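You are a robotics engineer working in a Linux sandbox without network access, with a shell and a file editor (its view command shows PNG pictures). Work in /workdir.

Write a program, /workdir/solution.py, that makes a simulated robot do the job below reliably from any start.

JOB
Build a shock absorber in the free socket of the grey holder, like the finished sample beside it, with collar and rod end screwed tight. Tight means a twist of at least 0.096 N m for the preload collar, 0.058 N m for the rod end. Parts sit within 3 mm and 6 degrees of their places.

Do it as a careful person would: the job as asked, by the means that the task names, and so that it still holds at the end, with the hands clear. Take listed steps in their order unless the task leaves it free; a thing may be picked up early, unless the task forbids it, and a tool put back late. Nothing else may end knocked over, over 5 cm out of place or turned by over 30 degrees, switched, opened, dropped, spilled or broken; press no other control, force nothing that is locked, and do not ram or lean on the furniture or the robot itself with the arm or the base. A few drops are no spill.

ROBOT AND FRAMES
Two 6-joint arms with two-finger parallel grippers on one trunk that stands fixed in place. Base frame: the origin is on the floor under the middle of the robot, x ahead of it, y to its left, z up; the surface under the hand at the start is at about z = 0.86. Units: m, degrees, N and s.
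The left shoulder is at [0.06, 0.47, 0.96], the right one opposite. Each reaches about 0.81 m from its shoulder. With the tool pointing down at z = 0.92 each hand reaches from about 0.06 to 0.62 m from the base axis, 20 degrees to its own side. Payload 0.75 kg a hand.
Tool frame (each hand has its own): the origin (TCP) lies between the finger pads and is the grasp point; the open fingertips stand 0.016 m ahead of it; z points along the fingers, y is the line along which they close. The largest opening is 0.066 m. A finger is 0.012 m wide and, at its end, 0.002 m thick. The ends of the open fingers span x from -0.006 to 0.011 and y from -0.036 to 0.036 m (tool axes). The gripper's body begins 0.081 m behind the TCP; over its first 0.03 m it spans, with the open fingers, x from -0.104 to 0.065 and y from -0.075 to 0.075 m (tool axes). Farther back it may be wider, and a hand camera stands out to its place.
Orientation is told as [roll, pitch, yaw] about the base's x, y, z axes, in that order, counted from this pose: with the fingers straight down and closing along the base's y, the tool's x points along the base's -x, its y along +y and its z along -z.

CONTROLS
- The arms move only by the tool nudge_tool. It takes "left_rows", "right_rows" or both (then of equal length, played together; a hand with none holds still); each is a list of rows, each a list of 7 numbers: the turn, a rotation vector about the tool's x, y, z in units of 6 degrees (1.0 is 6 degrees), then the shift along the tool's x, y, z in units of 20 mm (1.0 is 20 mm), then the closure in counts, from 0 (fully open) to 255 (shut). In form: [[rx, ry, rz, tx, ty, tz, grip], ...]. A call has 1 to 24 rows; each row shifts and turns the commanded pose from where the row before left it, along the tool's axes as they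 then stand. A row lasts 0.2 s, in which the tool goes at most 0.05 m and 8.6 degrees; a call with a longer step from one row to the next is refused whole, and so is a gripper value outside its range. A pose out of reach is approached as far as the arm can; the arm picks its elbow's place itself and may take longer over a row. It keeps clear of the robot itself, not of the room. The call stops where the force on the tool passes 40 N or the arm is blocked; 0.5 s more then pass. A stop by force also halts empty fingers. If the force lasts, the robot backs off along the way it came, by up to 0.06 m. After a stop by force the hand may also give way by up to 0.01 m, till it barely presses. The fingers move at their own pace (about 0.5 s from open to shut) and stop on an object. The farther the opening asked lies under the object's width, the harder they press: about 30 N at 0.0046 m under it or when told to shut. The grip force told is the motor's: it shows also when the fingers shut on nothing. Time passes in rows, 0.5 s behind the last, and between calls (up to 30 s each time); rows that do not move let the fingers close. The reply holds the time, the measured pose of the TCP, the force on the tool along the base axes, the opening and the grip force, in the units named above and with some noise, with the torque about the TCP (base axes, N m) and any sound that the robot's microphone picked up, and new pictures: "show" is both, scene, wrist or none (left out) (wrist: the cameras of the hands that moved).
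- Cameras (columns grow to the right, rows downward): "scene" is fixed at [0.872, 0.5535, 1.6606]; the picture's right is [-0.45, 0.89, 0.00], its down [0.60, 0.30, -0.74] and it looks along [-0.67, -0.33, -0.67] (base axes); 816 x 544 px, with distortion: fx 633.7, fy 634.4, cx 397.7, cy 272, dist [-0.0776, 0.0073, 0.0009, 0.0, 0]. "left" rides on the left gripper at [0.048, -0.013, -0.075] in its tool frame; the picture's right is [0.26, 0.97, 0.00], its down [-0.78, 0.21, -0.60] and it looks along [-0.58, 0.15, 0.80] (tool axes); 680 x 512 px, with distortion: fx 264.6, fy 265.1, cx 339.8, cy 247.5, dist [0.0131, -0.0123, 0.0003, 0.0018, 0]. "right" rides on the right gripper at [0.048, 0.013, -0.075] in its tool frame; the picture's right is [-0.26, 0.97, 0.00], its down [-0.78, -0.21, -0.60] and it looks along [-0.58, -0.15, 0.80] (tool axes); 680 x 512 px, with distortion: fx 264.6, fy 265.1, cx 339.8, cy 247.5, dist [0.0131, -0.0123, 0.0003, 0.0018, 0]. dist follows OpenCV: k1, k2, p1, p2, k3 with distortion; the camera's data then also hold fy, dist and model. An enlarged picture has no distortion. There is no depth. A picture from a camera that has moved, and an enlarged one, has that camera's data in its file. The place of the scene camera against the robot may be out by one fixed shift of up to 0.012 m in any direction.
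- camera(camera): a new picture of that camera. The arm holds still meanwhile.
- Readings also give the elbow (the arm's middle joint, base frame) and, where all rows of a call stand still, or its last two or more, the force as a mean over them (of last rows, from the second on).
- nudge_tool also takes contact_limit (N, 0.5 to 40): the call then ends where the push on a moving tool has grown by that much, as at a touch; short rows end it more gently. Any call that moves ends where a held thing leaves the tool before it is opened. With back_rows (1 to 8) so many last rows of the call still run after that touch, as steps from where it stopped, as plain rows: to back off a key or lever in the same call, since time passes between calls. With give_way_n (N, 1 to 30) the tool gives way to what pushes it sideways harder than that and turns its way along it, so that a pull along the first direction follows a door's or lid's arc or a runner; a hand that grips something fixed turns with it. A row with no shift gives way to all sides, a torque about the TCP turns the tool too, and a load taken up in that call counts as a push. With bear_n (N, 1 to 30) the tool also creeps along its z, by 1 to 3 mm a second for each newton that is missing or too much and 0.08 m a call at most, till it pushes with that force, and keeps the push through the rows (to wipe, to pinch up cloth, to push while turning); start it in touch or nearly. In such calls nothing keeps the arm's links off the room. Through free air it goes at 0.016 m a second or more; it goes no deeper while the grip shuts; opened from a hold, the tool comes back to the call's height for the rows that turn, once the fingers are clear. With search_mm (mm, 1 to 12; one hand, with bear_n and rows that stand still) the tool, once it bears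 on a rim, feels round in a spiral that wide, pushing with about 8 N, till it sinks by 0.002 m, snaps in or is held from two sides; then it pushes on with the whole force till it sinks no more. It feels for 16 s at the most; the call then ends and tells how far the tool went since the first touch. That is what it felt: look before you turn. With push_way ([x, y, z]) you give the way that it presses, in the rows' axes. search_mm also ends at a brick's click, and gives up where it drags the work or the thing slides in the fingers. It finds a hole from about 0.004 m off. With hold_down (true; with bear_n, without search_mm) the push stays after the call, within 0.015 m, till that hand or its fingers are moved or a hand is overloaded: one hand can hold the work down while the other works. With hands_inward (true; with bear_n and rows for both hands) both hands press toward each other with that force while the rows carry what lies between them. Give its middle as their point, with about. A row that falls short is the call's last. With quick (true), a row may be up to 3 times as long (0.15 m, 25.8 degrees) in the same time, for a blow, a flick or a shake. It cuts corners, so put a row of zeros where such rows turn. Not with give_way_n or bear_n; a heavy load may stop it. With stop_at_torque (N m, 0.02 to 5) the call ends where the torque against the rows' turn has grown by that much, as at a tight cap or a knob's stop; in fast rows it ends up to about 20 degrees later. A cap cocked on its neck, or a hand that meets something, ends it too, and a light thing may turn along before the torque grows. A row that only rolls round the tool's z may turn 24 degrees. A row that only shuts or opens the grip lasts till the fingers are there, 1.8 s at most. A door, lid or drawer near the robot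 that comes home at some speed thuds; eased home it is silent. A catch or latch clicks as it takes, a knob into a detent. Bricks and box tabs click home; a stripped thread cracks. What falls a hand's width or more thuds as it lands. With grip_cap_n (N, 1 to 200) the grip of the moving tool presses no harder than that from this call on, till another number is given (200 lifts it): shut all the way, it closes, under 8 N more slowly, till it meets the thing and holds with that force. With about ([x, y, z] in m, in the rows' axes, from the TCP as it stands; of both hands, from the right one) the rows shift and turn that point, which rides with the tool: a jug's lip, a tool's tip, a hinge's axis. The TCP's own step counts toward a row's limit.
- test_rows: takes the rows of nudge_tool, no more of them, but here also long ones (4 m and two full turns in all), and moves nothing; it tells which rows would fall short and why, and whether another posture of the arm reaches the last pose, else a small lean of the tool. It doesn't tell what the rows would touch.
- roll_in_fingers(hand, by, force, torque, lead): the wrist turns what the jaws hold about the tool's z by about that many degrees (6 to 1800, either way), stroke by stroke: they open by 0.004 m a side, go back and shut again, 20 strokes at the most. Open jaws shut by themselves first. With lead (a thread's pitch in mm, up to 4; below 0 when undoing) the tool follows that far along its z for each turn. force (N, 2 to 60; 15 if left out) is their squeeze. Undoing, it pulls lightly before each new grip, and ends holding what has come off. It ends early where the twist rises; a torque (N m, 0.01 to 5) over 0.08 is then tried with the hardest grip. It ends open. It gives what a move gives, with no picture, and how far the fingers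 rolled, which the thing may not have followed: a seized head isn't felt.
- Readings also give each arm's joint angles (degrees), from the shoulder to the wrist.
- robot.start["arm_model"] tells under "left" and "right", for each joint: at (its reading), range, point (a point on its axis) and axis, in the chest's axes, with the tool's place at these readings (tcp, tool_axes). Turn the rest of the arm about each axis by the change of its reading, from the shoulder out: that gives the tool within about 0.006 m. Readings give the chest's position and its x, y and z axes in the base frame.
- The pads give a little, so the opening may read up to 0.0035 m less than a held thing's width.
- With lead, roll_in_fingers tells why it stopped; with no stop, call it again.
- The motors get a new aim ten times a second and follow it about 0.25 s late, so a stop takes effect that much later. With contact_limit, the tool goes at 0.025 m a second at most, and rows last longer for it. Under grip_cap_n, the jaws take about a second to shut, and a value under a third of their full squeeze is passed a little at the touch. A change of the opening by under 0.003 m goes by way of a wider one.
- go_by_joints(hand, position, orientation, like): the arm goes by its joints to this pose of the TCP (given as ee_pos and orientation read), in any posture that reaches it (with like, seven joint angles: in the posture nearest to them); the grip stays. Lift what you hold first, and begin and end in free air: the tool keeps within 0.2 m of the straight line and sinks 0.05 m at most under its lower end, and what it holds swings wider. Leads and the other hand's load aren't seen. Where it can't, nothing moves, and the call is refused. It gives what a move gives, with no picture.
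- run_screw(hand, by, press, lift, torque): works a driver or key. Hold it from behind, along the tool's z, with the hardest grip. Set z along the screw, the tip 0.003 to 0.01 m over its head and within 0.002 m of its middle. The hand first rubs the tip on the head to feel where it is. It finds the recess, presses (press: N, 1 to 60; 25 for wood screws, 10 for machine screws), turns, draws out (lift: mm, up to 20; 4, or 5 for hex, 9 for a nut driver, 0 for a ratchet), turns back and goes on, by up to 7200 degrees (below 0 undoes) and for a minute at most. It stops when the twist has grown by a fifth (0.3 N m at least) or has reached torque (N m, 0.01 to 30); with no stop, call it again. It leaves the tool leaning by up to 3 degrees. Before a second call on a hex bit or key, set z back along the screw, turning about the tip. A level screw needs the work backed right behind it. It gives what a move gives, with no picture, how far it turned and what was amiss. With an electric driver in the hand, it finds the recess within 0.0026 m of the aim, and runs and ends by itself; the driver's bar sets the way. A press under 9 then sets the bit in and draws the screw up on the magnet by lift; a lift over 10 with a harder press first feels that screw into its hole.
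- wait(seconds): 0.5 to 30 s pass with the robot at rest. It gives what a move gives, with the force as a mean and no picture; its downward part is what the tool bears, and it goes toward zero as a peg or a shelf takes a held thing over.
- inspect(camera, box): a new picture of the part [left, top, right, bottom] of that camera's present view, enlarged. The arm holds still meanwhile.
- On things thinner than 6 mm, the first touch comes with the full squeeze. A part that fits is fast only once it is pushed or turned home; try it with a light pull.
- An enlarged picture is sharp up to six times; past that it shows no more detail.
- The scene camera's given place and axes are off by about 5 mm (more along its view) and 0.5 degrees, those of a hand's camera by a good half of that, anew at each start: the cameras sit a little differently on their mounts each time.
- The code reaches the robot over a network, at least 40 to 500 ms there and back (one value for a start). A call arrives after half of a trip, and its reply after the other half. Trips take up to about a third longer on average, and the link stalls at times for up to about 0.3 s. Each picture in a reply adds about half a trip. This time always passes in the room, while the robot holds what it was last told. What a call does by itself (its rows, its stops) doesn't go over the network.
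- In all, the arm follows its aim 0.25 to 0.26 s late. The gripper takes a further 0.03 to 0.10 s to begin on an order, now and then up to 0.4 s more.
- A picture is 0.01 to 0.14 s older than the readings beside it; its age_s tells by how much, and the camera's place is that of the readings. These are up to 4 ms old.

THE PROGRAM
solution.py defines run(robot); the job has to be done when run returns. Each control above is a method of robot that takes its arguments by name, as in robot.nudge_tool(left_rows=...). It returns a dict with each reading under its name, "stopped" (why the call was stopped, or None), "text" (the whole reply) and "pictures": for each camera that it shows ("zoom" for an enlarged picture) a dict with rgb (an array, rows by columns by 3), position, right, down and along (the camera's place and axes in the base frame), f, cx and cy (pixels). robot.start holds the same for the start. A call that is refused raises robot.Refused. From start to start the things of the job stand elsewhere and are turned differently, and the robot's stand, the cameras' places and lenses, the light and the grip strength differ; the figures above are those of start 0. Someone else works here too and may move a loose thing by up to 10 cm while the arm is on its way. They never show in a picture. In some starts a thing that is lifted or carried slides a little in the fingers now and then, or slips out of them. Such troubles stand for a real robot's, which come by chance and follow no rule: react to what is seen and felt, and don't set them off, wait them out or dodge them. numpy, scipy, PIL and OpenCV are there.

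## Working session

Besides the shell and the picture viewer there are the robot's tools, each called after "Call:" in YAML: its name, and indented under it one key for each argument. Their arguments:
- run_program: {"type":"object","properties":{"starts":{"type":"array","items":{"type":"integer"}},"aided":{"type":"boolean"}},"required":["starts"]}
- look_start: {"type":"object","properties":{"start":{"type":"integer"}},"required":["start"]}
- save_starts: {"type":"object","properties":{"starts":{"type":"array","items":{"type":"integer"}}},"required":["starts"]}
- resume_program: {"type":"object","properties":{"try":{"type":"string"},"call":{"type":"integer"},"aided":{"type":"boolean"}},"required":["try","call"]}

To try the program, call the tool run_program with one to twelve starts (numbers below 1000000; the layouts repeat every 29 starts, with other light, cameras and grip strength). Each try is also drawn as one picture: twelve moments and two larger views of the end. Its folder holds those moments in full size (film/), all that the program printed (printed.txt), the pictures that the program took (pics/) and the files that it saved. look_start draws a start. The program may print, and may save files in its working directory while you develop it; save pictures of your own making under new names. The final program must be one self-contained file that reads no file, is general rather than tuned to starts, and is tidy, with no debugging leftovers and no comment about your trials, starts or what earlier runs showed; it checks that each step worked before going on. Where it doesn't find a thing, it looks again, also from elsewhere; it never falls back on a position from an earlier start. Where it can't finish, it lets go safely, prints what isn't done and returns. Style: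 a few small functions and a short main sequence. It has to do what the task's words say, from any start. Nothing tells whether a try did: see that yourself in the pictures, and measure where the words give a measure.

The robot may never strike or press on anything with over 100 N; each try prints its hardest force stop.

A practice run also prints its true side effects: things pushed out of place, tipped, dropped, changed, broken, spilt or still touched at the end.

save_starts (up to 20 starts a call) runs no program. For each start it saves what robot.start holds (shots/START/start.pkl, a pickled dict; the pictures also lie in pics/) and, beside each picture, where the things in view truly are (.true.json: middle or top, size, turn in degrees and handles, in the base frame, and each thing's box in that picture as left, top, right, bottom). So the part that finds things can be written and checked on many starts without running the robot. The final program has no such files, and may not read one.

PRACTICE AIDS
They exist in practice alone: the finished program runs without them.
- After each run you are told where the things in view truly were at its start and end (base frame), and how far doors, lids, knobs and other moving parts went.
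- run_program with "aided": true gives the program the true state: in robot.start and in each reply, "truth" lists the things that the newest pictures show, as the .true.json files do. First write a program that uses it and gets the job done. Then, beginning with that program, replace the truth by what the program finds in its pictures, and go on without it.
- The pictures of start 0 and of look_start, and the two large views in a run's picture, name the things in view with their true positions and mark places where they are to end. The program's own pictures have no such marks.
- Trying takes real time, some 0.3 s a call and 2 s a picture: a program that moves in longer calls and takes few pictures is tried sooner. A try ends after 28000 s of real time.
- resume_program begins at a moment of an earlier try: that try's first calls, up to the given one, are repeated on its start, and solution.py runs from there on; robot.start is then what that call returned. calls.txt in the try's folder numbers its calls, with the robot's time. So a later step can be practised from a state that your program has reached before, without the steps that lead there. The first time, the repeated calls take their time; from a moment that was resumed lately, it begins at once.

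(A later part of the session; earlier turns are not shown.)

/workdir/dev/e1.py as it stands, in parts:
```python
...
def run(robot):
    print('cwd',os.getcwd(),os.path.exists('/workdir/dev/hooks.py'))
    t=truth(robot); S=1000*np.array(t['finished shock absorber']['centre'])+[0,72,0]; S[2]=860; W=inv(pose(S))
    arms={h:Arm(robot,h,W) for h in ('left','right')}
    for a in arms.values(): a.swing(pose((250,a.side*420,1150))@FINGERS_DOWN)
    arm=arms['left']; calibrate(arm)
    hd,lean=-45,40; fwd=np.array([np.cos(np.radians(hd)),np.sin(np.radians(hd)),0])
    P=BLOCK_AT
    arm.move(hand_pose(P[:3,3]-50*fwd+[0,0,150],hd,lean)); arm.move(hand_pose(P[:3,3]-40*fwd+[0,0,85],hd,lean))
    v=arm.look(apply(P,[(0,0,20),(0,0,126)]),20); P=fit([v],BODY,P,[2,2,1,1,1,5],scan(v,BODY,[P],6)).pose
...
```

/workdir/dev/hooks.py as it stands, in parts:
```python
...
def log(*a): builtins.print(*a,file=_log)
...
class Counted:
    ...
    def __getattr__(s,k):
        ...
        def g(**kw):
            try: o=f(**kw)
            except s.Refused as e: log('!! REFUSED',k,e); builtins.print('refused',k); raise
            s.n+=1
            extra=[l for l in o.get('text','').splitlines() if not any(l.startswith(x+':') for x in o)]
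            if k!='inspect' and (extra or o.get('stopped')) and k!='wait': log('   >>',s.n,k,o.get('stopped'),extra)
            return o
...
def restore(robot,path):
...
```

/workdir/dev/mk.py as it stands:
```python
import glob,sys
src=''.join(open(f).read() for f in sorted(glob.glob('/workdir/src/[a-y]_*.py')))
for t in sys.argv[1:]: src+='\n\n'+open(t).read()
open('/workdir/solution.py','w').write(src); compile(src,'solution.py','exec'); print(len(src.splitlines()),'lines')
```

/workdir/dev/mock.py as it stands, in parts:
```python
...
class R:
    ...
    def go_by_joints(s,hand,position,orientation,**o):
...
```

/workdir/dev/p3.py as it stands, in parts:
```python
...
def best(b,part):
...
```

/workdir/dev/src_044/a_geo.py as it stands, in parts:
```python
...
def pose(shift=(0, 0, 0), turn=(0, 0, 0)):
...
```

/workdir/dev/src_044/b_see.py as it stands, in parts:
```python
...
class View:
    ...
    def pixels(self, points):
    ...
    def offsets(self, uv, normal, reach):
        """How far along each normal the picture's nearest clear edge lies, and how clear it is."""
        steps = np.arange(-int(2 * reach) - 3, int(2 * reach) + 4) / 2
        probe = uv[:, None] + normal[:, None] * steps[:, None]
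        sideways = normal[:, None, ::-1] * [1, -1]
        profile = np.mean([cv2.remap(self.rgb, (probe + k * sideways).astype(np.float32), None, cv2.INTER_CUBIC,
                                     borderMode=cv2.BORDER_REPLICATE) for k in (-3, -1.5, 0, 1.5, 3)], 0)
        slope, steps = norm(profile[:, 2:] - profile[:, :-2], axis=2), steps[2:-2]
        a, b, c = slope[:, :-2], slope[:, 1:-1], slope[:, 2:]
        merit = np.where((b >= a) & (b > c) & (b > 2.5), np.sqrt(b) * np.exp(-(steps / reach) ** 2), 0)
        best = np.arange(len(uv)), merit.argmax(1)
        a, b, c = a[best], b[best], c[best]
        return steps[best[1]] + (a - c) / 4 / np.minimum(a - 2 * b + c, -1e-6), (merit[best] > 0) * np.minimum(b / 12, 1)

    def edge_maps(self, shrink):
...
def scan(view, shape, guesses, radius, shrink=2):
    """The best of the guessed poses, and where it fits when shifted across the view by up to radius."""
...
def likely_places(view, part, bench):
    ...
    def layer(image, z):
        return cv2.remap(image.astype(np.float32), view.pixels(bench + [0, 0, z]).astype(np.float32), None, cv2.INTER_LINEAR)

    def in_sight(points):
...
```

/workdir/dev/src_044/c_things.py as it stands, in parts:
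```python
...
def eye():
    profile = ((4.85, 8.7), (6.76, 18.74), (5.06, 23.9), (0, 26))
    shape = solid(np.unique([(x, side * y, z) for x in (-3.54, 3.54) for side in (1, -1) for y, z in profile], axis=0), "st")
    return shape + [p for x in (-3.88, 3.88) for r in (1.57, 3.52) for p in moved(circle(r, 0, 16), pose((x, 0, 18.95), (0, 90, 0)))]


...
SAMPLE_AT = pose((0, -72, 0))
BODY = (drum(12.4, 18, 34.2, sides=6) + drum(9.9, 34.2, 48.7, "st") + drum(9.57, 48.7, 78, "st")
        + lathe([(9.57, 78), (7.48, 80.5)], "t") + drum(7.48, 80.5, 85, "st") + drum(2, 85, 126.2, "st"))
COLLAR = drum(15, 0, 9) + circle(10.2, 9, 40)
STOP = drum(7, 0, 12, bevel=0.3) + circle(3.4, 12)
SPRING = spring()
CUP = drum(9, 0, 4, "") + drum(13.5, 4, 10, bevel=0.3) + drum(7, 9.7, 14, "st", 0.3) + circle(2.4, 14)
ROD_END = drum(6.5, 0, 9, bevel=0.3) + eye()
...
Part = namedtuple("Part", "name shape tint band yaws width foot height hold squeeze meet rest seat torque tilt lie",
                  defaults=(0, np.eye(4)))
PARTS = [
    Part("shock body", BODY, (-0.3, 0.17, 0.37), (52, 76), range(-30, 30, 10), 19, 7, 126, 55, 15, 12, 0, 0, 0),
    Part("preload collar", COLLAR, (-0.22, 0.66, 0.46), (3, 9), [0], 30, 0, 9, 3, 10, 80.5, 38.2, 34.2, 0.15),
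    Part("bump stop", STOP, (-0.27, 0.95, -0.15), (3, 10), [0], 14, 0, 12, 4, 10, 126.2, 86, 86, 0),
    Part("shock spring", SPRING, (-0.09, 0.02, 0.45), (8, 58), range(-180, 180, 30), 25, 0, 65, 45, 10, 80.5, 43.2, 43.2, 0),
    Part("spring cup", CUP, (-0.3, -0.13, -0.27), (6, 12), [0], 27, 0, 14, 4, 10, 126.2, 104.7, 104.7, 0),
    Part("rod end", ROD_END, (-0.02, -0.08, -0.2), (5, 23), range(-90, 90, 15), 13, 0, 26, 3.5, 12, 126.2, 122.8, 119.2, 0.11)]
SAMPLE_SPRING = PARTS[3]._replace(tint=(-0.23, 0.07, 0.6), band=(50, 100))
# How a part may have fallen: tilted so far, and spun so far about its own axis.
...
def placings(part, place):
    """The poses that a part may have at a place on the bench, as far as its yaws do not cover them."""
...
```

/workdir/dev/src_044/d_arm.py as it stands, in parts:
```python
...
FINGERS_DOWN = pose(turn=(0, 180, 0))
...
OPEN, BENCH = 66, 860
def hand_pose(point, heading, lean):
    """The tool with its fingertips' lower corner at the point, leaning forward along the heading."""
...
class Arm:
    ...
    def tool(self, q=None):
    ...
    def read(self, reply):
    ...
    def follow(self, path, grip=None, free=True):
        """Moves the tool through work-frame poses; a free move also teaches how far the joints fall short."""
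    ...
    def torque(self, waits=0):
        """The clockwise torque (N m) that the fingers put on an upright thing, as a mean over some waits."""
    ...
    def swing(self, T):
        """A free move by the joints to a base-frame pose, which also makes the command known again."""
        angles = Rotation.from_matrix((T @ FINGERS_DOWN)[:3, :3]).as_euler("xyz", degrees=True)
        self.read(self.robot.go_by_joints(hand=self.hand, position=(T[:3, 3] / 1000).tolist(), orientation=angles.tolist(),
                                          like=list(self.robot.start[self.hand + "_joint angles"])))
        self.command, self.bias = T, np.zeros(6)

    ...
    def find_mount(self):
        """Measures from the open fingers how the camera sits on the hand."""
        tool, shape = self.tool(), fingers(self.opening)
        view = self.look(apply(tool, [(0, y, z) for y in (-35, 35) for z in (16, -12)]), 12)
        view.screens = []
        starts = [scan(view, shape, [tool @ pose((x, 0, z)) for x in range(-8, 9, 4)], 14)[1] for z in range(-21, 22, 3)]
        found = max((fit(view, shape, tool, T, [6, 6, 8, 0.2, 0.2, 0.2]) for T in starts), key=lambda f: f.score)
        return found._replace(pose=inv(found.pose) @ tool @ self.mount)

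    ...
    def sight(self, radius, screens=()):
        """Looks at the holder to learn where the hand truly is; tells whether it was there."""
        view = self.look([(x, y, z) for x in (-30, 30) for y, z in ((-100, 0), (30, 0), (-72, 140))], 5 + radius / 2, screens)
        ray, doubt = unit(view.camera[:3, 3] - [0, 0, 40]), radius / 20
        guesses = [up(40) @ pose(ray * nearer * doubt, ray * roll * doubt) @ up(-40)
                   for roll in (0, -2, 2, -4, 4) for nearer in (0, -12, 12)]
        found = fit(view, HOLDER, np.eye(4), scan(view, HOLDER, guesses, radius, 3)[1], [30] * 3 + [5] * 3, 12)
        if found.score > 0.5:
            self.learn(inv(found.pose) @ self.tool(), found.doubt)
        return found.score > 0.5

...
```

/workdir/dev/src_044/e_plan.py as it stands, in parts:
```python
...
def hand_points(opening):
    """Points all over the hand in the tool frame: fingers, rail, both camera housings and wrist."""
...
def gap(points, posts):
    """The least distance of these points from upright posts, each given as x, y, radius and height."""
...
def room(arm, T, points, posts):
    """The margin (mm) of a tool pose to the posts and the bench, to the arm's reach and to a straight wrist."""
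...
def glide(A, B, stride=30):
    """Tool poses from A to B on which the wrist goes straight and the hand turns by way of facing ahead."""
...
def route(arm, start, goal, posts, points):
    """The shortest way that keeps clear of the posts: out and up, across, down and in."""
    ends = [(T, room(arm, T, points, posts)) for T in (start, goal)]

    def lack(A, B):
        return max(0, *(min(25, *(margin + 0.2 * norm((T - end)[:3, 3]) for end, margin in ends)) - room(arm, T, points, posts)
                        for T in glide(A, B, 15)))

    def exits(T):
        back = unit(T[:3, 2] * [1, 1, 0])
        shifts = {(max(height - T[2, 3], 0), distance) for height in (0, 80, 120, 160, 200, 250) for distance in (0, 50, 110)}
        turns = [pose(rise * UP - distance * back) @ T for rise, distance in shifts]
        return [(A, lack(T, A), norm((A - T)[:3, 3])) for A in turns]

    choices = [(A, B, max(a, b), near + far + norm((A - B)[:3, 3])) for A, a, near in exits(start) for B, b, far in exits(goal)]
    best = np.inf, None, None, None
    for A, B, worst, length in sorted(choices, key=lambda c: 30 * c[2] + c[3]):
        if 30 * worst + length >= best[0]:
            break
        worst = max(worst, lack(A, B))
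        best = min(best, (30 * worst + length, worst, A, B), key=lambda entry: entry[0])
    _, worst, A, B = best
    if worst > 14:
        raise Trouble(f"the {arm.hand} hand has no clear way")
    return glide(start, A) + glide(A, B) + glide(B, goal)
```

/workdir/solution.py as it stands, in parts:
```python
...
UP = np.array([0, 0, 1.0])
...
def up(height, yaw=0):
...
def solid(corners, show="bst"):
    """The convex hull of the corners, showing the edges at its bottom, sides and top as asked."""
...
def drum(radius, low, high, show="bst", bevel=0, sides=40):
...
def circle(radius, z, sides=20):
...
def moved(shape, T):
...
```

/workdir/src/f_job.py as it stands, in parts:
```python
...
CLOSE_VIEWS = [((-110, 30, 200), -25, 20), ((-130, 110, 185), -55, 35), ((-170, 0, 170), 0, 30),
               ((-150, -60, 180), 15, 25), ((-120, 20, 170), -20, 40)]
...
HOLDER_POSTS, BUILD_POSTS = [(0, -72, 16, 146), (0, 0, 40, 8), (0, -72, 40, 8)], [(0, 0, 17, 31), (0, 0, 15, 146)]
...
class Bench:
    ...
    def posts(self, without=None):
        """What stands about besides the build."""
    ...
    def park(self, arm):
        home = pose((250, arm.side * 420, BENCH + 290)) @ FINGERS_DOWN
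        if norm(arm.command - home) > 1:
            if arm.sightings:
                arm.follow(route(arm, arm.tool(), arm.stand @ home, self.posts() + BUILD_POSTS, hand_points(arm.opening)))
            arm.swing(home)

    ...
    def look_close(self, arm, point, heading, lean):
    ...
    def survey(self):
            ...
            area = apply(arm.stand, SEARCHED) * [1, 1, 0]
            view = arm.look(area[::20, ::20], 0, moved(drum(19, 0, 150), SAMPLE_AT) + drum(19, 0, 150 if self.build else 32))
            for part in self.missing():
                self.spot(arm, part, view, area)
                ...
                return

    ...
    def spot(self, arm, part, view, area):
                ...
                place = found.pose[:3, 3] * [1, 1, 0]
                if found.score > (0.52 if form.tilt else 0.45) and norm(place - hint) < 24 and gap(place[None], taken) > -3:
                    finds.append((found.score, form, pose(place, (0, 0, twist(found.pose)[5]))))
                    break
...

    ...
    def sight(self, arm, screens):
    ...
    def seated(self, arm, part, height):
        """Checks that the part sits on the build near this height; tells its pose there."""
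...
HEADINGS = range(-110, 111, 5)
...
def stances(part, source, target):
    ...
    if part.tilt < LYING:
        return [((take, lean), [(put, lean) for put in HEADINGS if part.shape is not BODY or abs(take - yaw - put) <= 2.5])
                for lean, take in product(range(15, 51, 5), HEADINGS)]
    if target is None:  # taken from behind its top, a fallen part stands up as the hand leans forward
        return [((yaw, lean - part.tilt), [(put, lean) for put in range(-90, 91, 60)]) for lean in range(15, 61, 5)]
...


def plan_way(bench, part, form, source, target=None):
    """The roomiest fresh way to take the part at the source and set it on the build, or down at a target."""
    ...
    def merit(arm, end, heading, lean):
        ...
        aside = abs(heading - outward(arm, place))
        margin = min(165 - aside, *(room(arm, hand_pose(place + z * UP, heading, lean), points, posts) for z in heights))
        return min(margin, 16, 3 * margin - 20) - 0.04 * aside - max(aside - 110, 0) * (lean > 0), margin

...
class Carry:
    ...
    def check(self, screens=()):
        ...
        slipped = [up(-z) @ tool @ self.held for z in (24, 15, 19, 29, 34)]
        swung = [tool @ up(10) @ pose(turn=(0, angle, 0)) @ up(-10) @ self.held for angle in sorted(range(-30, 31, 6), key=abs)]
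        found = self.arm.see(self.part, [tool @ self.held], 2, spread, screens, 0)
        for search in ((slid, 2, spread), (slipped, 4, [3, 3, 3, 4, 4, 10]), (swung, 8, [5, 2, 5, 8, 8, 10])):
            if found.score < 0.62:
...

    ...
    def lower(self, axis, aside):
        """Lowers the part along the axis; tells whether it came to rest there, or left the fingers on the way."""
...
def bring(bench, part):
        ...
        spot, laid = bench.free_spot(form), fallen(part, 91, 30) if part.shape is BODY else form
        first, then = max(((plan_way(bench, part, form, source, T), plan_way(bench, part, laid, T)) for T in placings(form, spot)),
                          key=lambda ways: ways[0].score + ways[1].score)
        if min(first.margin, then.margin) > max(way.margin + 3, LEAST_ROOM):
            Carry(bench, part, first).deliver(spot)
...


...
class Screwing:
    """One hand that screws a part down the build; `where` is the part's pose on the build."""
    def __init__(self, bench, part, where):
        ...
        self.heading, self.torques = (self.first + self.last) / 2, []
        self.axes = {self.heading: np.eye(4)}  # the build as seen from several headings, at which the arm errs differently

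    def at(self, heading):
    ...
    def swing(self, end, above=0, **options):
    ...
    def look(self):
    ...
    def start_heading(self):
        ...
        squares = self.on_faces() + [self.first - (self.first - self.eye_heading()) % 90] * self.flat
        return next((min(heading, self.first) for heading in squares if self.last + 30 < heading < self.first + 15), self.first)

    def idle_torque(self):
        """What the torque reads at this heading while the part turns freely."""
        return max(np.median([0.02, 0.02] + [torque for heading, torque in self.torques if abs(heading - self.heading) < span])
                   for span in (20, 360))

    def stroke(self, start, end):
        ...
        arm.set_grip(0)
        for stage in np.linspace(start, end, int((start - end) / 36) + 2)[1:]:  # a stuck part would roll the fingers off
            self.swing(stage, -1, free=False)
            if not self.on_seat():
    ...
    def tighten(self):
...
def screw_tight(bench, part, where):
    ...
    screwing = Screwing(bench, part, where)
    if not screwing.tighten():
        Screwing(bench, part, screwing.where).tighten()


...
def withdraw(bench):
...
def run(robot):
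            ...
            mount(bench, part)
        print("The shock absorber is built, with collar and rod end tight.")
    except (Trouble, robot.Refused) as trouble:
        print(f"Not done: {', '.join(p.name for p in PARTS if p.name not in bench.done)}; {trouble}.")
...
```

```bash
cd /workdir; python3 - <<'E'
s=open('dev/hooks.py').read()
old="extra=[l for l in o.get('text','').splitlines() if not any(l.startswith(x+':') for x in o)]"
new="extra=[l for l in o.get('text','').splitlines() if not l.startswith(('t:','left_','right_','chest ','left joints allow','right joints allow'))]"
assert old in s
s=s.replace(old,new).replace("if k!='inspect' and (extra or o.get('stopped')) and k!='wait': log(","if (extra or o.get('stopped')) and (k not in('inspect','wait') or any(w in str(extra).lower() for w in('sound','crack','thud','click','hear','micro'))): log(")
open('dev/hooks.py','w').write(s)
E
cat > dev/over.py <<'E'
def run(robot):
    now=robot.start; robot=Counted(robot); b=restore(robot,'/workdir/runs/044_start198/before_end.pkl')
    for a in b.arms: a.read(now); a.swing(pose((250, a.side*420, BENCH+290))@FINGERS_DOWN)
    part=PARTS[5]; arm=b.arms[1]; b.look_close(arm,*CLOSE_VIEWS[0]); b.sight(arm,[]); where=b.seated(arm,part,part.rest)
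    log('== saved before_end')
    for i in range(5):
        try:
            s=Screwing(b,part,where); log('RESULT',s.tighten()); where=s.where
        except Trouble as e: log('!!',e); arm=b.arms[1]; b.look_close(arm,*CLOSE_VIEWS[0]); b.sight(arm,[]); where=b.seated(arm,part,part.rest)
    withdraw(b)
E
python3 dev/mk.py dev/hooks.py dev/over.py
```

```text
1364 lines
```

Call:
resume_program:
  try: "044_start198"
  call: 777

```text
start 198: the program ran to its end; ended at 1329 s after 198 calls; force stops 0; side effects: none; picture: runs/045_start198/film.png
truly, at the start (base frame, m): shock body middle [0.475, 0.108, 0.925], turned -90.0 degrees; bump stop middle [0.437, 0.251, 0.866], turned -149.0 degrees; shock spring middle [0.365, -0.077, 0.892], turned 27.0 degrees; spring cup middle [0.468, -0.102, 0.867], turned -67.0 degrees; preload collar middle [0.372, -0.178, 0.865], turned -142.0 degrees; rod end middle [0.442, -0.188, 0.873], turned 7.0 degrees; finished shock absorber middle [0.525, -0.052, 0.936], turned -90.0 degrees; oil bottle cap middle [0.618, -0.068, 0.954], turned -65.0 degrees; oil bottle cap middle [0.635, -0.132, 0.954], turned -112.0 degrees; pinion gear middle [0.597, -0.011, 0.865], turned -40.0 degrees; pinion gear middle [0.613, 0.028, 0.865], turned -90.0 degrees; shock oil bottle middle [0.618, -0.068, 0.909], turned -65.0 degrees; shock stand middle [0.63, 0.16, 0.877], turned -90.0 degrees; shock oil bottle middle [0.635, -0.132, 0.909], turned -112.0 degrees; felt dauber middle [0.602, -0.253, 0.895], turned -90.0 degrees; shock absorber middle [0.618, 0.263, 0.867], turned 0.0 degrees
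truly, at the end (base frame, m): shock body middle [0.525, 0.02, 0.927], turned -91.0 degrees; bump stop middle [0.525, 0.019, 0.952], turned -178.0 degrees; shock spring middle [0.525, 0.02, 0.935], turned 15.0 degrees; spring cup middle [0.525, 0.019, 0.971], turned -109.0 degrees; preload collar middle [0.525, 0.02, 0.898], turned 137.0 degrees; rod end middle [0.525, 0.02, 0.991], turned 93.0 degrees; left rear wheel middle [0.395, 0.601, 0.91], turned to -0.0 degrees (shut 0.0, open 360.0); right rear wheel middle [0.505, 0.499, 0.91], turned to -0.0 degrees (shut 0.0, open 360.0); motor spindle middle [0.52, 0.486, 0.91], turned to 0.1 degrees (shut 0.0, open 360.0); spur gear middle [0.511, 0.562, 0.925], turned to -0.0 degrees (shut 0.0, open 360.0); run-in motor middle [0.577, 0.436, 0.897], turned -43.0 degrees; car battery middle [0.533, 0.622, 0.902], turned -43.0 degrees; battery lead middle [0.594, 0.554, 0.918]; battery lead middle [0.603, 0.565, 0.916]
truly, parts that move: left rear wheel turns from 0 (shut) to 360 (open) degrees: -0 at the start, -0 to -0 on the way, -0 at the end; right rear wheel turns from 0 (shut) to 360 (open) degrees: -0 at the start, -0 to -0 on the way, -0 at the end; motor spindle turns from 0 (shut) to 360 (open) degrees: 0.1 at the start, 0.1 to 0.1 on the way, 0.1 at the end; spur gear turns from 0 (shut) to 360 (open) degrees: -0 at the start, -0 to -0 on the way, -0 at the end
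```

```bash
cd /workdir; grep -v "^  fit\|^seated\|^route\|^travel\|^learn" runs/045_start198/log.txt | cut -c1-200
```

```text
== saved before_end
plan_strokes left (50, np.int64(5), np.int64(-95))
look h -45 z 118.7 lag 62 axis [-0.7  0.7 -0.4] tilt 0.5
look h -95 z 118.9 lag 18 axis [-0.8  1.  -0.9] tilt 1.0
look h -45 z 118.7 lag 63 axis [-0.7  1.1 -0.7] tilt 0.4
look h 5 z 118.6 lag 9 axis [-0.5  1.5 -0.9] tilt 0.4
stroke 5>-28  0.00 tq [0, 0.03] idle 0.02 off [1.8 0.7 0.2]
look h -28 z 118.6 lag 44 axis [-0.8  1.1 -0.6] tilt 0.7
stroke 5>-28  0.00 tq [0, -0.04] idle 0.02 off [ 2.6 -0.  -0.4]
look h -28 z 118.7 lag 40 axis [-0.5  1.1 -0.6] tilt 0.7
stroke 5>-28  0.00 tq [0, 0.02] idle 0.02 off [ 1.4  0.3 -0.8]
look h -28 z 118.6 lag 43 axis [-0.7  1.1 -0.6] tilt 0.9
RESULT False
plan_strokes left (50, np.int64(5), np.int64(-95))
look h -45 z 118.6 lag 60 axis [-0.5  0.5 -0.3] tilt 0.4
look h -95 z 118.9 lag 16 axis [-0.6  0.6 -1. ] tilt 0.9
look h -45 z 118.6 lag 61 axis [-0.5  0.9 -0.6] tilt 0.4
look h 5 z 118.7 lag 7 axis [-0.4  0.9 -0.7] tilt 0.4
stroke 5>-28  0.00 tq [0, -0.10] idle 0.02 off [ 0.4 -0.3 -0. ]
look h -28 z 118.7 lag 43 axis [-0.4  0.5 -0.6] tilt 0.7
stroke 5>-28  0.00 tq [0, -0.01] idle 0.02 off [ 3.5 -1.5  0.5]
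look h -28 z 118.6 lag 38 axis [-0.3  0.9 -0.7] tilt 0.7
stroke 5>-28  0.00 tq [0, -0.03] idle 0.02 off [ 4.4 -1.5  1.3]
look h -28 z 118.6 lag 38 axis [-0.4  0.7 -0.5] tilt 0.6
RESULT False
plan_strokes left (50, np.int64(5), np.int64(-95))
look h -45 z 118.6 lag 57 axis [-0.6  0.9 -0.4] tilt 0.5
look h -95 z 118.8 lag 13 axis [-1.1  1.2 -0.7] tilt 0.9
look h -45 z 118.6 lag 58 axis [-0.8  1.  -0.2] tilt 0.4
look h 5 z 118.6 lag 4 axis [-0.7  1.1 -0.4] tilt 0.4
torque mean 0.14 open 13.5 grip 30.8
stroke 5>-28 STUCK 0.12 tq [0, 0.10] idle 0.02 off [ 0.8 -0.7  0.6]
look h -28 z 118.7 lag 36 axis [-0.7  1.  -0.7] tilt 0.7
stroke 5>-28  0.00 tq [0, 0.03] idle 0.02 off [ 1.3 -0.2  0.7]
look h -28 z 118.7 lag 35 axis [-0.8  1.2 -0.6] tilt 0.8
torque mean 0.06 open 13.5 grip 31.5
stroke 5>-28  0.04 tq [0, 0.10] idle 0.02 off [2.6 0.2 1.2]
look h -28 z 118.8 lag 35 axis [-1.   1.1 -0.6] tilt 0.7
RESULT False
plan_strokes left (50, np.int64(5), np.int64(-95))
look h -45 z 118.6 lag 54 axis [-0.4  0.5 -0.5] tilt 0.4
look h -95 z 118.9 lag 5 axis [-0.5  0.7 -0.7] tilt 0.7
look h -45 z 118.7 lag 54 axis [-0.2  0.5 -0.7] tilt 0.4
look h 5 z 118.7 lag 1 axis [-0.1  0.9 -1.1] tilt 0.6
stroke 5>-28  0.00 tq [0, 0.03] idle 0.02 off [ 0.9  1.5 -0.5]
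look h -28 z 118.7 lag 34 axis [-0.1  0.8 -0.7] tilt 0.8
stroke 5>-28  0.00 tq [0, -0.02] idle 0.02 off [ 2.2 -1.1 -0.3]
look h -28 z 118.6 lag 32 axis [-0.3  0.8 -0.8] tilt 0.8
stroke 4>-29  0.00 tq [0, 0.03] idle 0.02 off [ 2.  -1.1  0.1]
look h -29 z 118.6 lag 33 axis [-0.3  0.7 -0.6] tilt 0.9
RESULT False
plan_strokes left (50, np.int64(5), np.int64(-95))
look h -45 z 118.5 lag 51 axis [-0.4  0.3 -0.5] tilt 0.3
look h -95 z 118.8 lag 6 axis [-0.7  0.2 -0.9] tilt 0.7
look h -45 z 118.6 lag 52 axis [-0.2  0.4 -0.4] tilt 0.4
look h 5 z 118.6 lag -1 axis [-0.1  0.6 -0.7] tilt 0.5
stroke 4>-29  0.00 tq [0, 0.03] idle 0.02 off [ 0.7 -0.9  8.7]
look h -29 z 118.5 lag 33 axis [-0.2 -0.1 -0.6] tilt 0.4
torque mean 0.05 open 13.5 grip 31.1
stroke 4>-29  0.03 tq [0, 0.10] idle 0.02 off [-0.2  1.9 -1.2]
look h -29 z 118.7 lag 31 axis [-0.   0.2 -0.7] tilt 0.9
stroke 2>-31  0.00 tq [0, 0.03] idle 0.02 off [-1.   0.5 -1.4]
look h -31 z 118.7 lag 34 axis [-0.3  0.2 -0.5] tilt 1.0
RESULT False
```

```bash
cd /workdir; grep -H "leant" runs/0*/log.txt | cut -c1-200 | awk -F: '{print $1}' | uniq -c; grep -H "leant" runs/0[34]*/log.txt | cut -c1-200; grep -h "^route" runs/044_*/log.txt | awk '{print $6}' | sort -n | uniq -c | head -12
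```

```text
      7 runs/036_start174/log.txt
runs/036_start174/log.txt:   >> 273 nudge_tool None ['the right wrist leant on something, up to 5 N']
runs/036_start174/log.txt:   >> 274 nudge_tool None ['the right wrist leant on something, up to 11 N']
runs/036_start174/log.txt:   >> 276 nudge_tool None ['the right wrist leant on something, up to 11 N']
runs/036_start174/log.txt:   >> 313 nudge_tool None ['the right wrist leant on something, up to 4 N']
runs/036_start174/log.txt:   >> 314 nudge_tool None ['the right wrist leant on something, up to 8 N']
runs/036_start174/log.txt:   >> 315 nudge_tool None ['the right wrist leant on something, up to 12 N']
runs/036_start174/log.txt:   >> 317 nudge_tool None ['the right wrist leant on something, up to 13 N']
      4 1
      5 2
      2 3
      8 4
      5 5
      9 6
      2 7
      1 8
      4 9
      7 10
      7 11
      1 12
```

```bash
cd /workdir; python3 - <<'E'
def sub(path, pairs):
    s=open(path).read()
    for a,b in pairs:
        assert s.count(a)==1,(path,a,s.count(a))
        s=s.replace(a,b)
    open(path,'w').write(s)

sub('src/b_see.py',[
("""        return steps[best[1]] + (a - c) / 4 / np.minimum(a - 2 * b + c, -1e-6), (merit[best] > 0) * np.minimum(b / 12, 1)
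""","""        offset = steps[best[1]] + (a - c) / 4 / np.minimum(a - 2 * b + c, -1e-6)
        return offset, (merit[best] > 0) * np.minimum(b / 12, 1)
"""),
("""        return cv2.remap(image.astype(np.float32), view.pixels(bench + [0, 0, z]).astype(np.float32), None, cv2.INTER_LINEAR)
""","""        uv = view.pixels(bench + [0, 0, z])
        return cv2.remap(image.astype(np.float32), uv.astype(np.float32), None, cv2.INTER_LINEAR)
"""),
])
sub('src/c_things.py',[
("""    shape = solid(np.unique([(x, side * y, z) for x in (-3.54, 3.54) for side in (1, -1) for y, z in profile], axis=0), "st")
    return shape + [p for x in (-3.88, 3.88) for r in (1.57, 3.52) for p in moved(circle(r, 0, 16), pose((x, 0, 18.95), (0, 90, 0)))]
""","""    corners = np.unique([(x, side * y, z) for x in (-3.54, 3.54) for side in (1, -1) for y, z in profile], axis=0)
    faces = [pose((x, 0, 18.95), (0, 90, 0)) for x in (-3.88, 3.88)]
    return solid(corners, "st") + [p for face in faces for r in (1.57, 3.52) for p in moved(circle(r, 0, 16), face)]
"""),
("""    Part("shock body", BODY, (-0.3, 0.17, 0.37), (52, 76), range(-30, 30, 10), 19, 7, 126, 55, 15, 12, 0, 0, 0),
    Part("preload collar", COLLAR, (-0.22, 0.66, 0.46), (3, 9), [0], 30, 0, 9, 3, 10, 80.5, 38.2, 34.2, 0.15),
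    Part("bump stop", STOP, (-0.27, 0.95, -0.15), (3, 10), [0], 14, 0, 12, 4, 10, 126.2, 86, 86, 0),
    Part("shock spring", SPRING, (-0.09, 0.02, 0.45), (8, 58), range(-180, 180, 30), 25, 0, 65, 45, 10, 80.5, 43.2, 43.2, 0),
    Part("spring cup", CUP, (-0.3, -0.13, -0.27), (6, 12), [0], 27, 0, 14, 4, 10, 126.2, 104.7, 104.7, 0),
    Part("rod end", ROD_END, (-0.02, -0.08, -0.2), (5, 23), range(-90, 90, 15), 13, 0, 26, 3.5, 12, 126.2, 122.8, 119.2, 0.11)]
""","""    Part("shock body", BODY, tint=(-0.3, 0.17, 0.37), band=(52, 76), yaws=range(-30, 30, 10),
         width=19, foot=7, height=126, hold=55, squeeze=15, meet=12, rest=0, seat=0),
    Part("preload collar", COLLAR, tint=(-0.22, 0.66, 0.46), band=(3, 9), yaws=[0],
         width=30, foot=0, height=9, hold=3, squeeze=10, meet=80.5, rest=38.2, seat=34.2, torque=0.15),
    Part("bump stop", STOP, tint=(-0.27, 0.95, -0.15), band=(3, 10), yaws=[0],
         width=14, foot=0, height=12, hold=4, squeeze=10, meet=126.2, rest=86, seat=86),
    Part("shock spring", SPRING, tint=(-0.09, 0.02, 0.45), band=(8, 58), yaws=range(-180, 180, 30),
         width=25, foot=0, height=65, hold=45, squeeze=10, meet=80.5, rest=43.2, seat=43.2),
    Part("spring cup", CUP, tint=(-0.3, -0.13, -0.27), band=(6, 12), yaws=[0],
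         width=27, foot=0, height=14, hold=4, squeeze=10, meet=126.2, rest=104.7, seat=104.7),
    Part("rod end", ROD_END, tint=(-0.02, -0.08, -0.2), band=(5, 23), yaws=range(-90, 90, 15),
         width=13, foot=0, height=26, hold=3.5, squeeze=12, meet=126.2, rest=122.8, seat=119.2, torque=0.11)]
"""),
("defaults=(0, np.eye(4)))","defaults=(0, 0, np.eye(4)))"),
])
sub('src/d_arm.py',[
("""        self.read(self.robot.go_by_joints(hand=self.hand, position=(T[:3, 3] / 1000).tolist(), orientation=angles.tolist(),
                                          like=list(self.robot.start[self.hand + "_joint angles"])))
""","""        position, like = (T[:3, 3] / 1000).tolist(), list(self.robot.start[self.hand + "_joint angles"])
        self.read(self.robot.go_by_joints(hand=self.hand, position=position, orientation=angles.tolist(), like=like))
"""),
("""        starts = [scan(view, shape, [tool @ pose((x, 0, z)) for x in range(-8, 9, 4)], 14)[1] for z in range(-21, 22, 3)]
""","""        starts = [scan(view, shape, [tool @ pose((x, 0, z)) for x in range(-8, 9, 4)], 14)[1]
                  for z in range(-21, 22, 3)]
"""),
("""        view = self.look([(x, y, z) for x in (-30, 30) for y, z in ((-100, 0), (30, 0), (-72, 140))], 5 + radius / 2, screens)
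""","""        corners = [(x, y, z) for x in (-30, 30) for y, z in ((-100, 0), (30, 0), (-72, 140))]
        view = self.look(corners, 5 + radius / 2, screens)
"""),
])
sub('src/e_plan.py',[
("""    def lack(A, B):
        return max(0, *(min(25, *(margin + 0.2 * norm((T - end)[:3, 3]) for end, margin in ends)) - room(arm, T, points, posts)
                        for T in glide(A, B, 15)))
""","""    def wanted(T):
        return min(25, *(margin + 0.2 * norm((T - end)[:3, 3]) for end, margin in ends))

    def lack(A, B):
        return max(0, *(wanted(T) - room(arm, T, points, posts) for T in glide(A, B, 15)))
"""),
("""        shifts = {(max(height - T[2, 3], 0), distance) for height in (0, 80, 120, 160, 200, 250) for distance in (0, 50, 110)}
""","""        shifts = {(max(height - T[2, 3], 0), distance)
                  for height in (0, 80, 120, 160, 200, 250) for distance in (0, 50, 110)}
"""),
("""    choices = [(A, B, max(a, b), near + far + norm((A - B)[:3, 3])) for A, a, near in exits(start) for B, b, far in exits(goal)]
""","""    choices = [(A, B, max(a, b), near + far + norm((A - B)[:3, 3]))
               for (A, a, near), (B, b, far) in product(exits(start), exits(goal))]
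"""),
])
sub('src/f_job.py',[
("""                arm.follow(route(arm, arm.tool(), arm.stand @ home, self.posts() + BUILD_POSTS, hand_points(arm.opening)))
""","""                posts = self.posts() + BUILD_POSTS
                arm.follow(route(arm, arm.tool(), arm.stand @ home, posts, hand_points(arm.opening)))
"""),
("""            view = arm.look(area[::20, ::20], 0, moved(drum(19, 0, 150), SAMPLE_AT) + drum(19, 0, 150 if self.build else 32))
""","""            screens = moved(drum(19, 0, 150), SAMPLE_AT) + drum(19, 0, 150 if self.build else 32)
            view = arm.look(area[::20, ::20], 0, screens)
"""),
("""                if found.score > (0.52 if form.tilt else 0.45) and norm(place - hint) < 24 and gap(place[None], taken) > -3:
""","""                plausible = norm(place - hint) < 24 and gap(place[None], taken) > -3
                if plausible and found.score > (0.52 if form.tilt else 0.45):
"""),
("""        return [((take, lean), [(put, lean) for put in HEADINGS if part.shape is not BODY or abs(take - yaw - put) <= 2.5])
                for lean, take in product(range(15, 51, 5), HEADINGS)]
""","""        any_turn = part.shape is not BODY
        return [((take, lean), [(put, lean) for put in HEADINGS if any_turn or abs(take - yaw - put) <= 2.5])
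                for lean, take in product(range(15, 51, 5), HEADINGS)]
"""),
("""        margin = min(165 - aside, *(room(arm, hand_pose(place + z * UP, heading, lean), points, posts) for z in heights))
""","""        tools = [hand_pose(place + z * UP, heading, lean) for z in heights]
        margin = min(165 - aside, *(room(arm, T, points, posts) for T in tools))
"""),
("""        swung = [tool @ up(10) @ pose(turn=(0, angle, 0)) @ up(-10) @ self.held for angle in sorted(range(-30, 31, 6), key=abs)]
""","""        swung = [tool @ up(10) @ pose(turn=(0, angle, 0)) @ up(-10) @ self.held
                 for angle in sorted(range(-30, 31, 6), key=abs)]
"""),
("""        first, then = max(((plan_way(bench, part, form, source, T), plan_way(bench, part, laid, T)) for T in placings(form, spot)),
                          key=lambda ways: ways[0].score + ways[1].score)
""","""        pairs = [(plan_way(bench, part, form, source, T), plan_way(bench, part, laid, T)) for T in placings(form, spot)]
        first, then = max(pairs, key=lambda ways: ways[0].score + ways[1].score)
"""),
("""        self.axes = {self.heading: np.eye(4)}  # the build as seen from several headings, at which the arm errs differently
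""","""        self.axes = {self.heading: np.eye(4)}  # the build as seen from each heading, since the arm's error varies
"""),
("""        return next((min(heading, self.first) for heading in squares if self.last + 30 < heading < self.first + 15), self.first)
""","""        usable = [heading for heading in squares if self.last + 30 < heading < self.first + 15]
        return min([*usable[:1], self.first])
"""),
("""        return max(np.median([0.02, 0.02] + [torque for heading, torque in self.torques if abs(heading - self.heading) < span])
                   for span in (20, 360))
""","""        def within(span):
            return [torque for heading, torque in self.torques if abs(heading - self.heading) < span]

        return max(np.median([0.02, 0.02] + within(span)) for span in (20, 360))
"""),
("""        for stage in np.linspace(start, end, int((start - end) / 36) + 2)[1:]:  # a stuck part would roll the fingers off
""","""        for stage in np.linspace(start, end, int((start - end) / 36) + 2)[1:]:  # a tight part rolls the fingers off
"""),
("""    if not screwing.tighten():
        Screwing(bench, part, screwing.where).tighten()
""","""    if not screwing.tighten() and not Screwing(bench, part, screwing.where).tighten():
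        print(f"The {part.name} turns no farther, but the fingers slip on it before they feel its full torque.")
"""),
("""        print("The shock absorber is built, with collar and rod end tight.")
""","""        print("The shock absorber is built.")
"""),
])
E
awk 'length>120 {print FILENAME":"FNR": "length}' src/*.py
python3 dev/mk.py; cp solution.py /tmp/new_sol.py; cat dev/src_044/[a-y]_*.py > /tmp/old_sol.py
cd /tmp && python3 - <<'E'
import numpy as np, old_sol as o, new_sol as n
for a,b in zip(o.PARTS,n.PARTS):
    for f in a._fields:
        x,y=getattr(a,f),getattr(b,f)
        if f=='shape': assert len(x)==len(y) and all(np.array_equal(p.edges,q.edges) and np.array_equal(p.planes,q.planes) for p,q in zip(x,y)),a.name
        elif f=='lie': assert np.array_equal(x,y)
        else: assert x==y,(a.name,f,x,y)
print('same parts')
E
cd /workdir; python3 dev/mk.py dev/hooks.py; timeout 500 python3 dev/mock.py 3 | tail -5
```

```text
1274 lines
same parts
1376 lines
The rod end turns no farther, but the fingers slip on it before they feel its full torque.
The shock absorber is built.
calls 456 robot time 548 cpu 18
```

```bash
cd /workdir; cp -r src dev/src_046
```

```text
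(no output)
```

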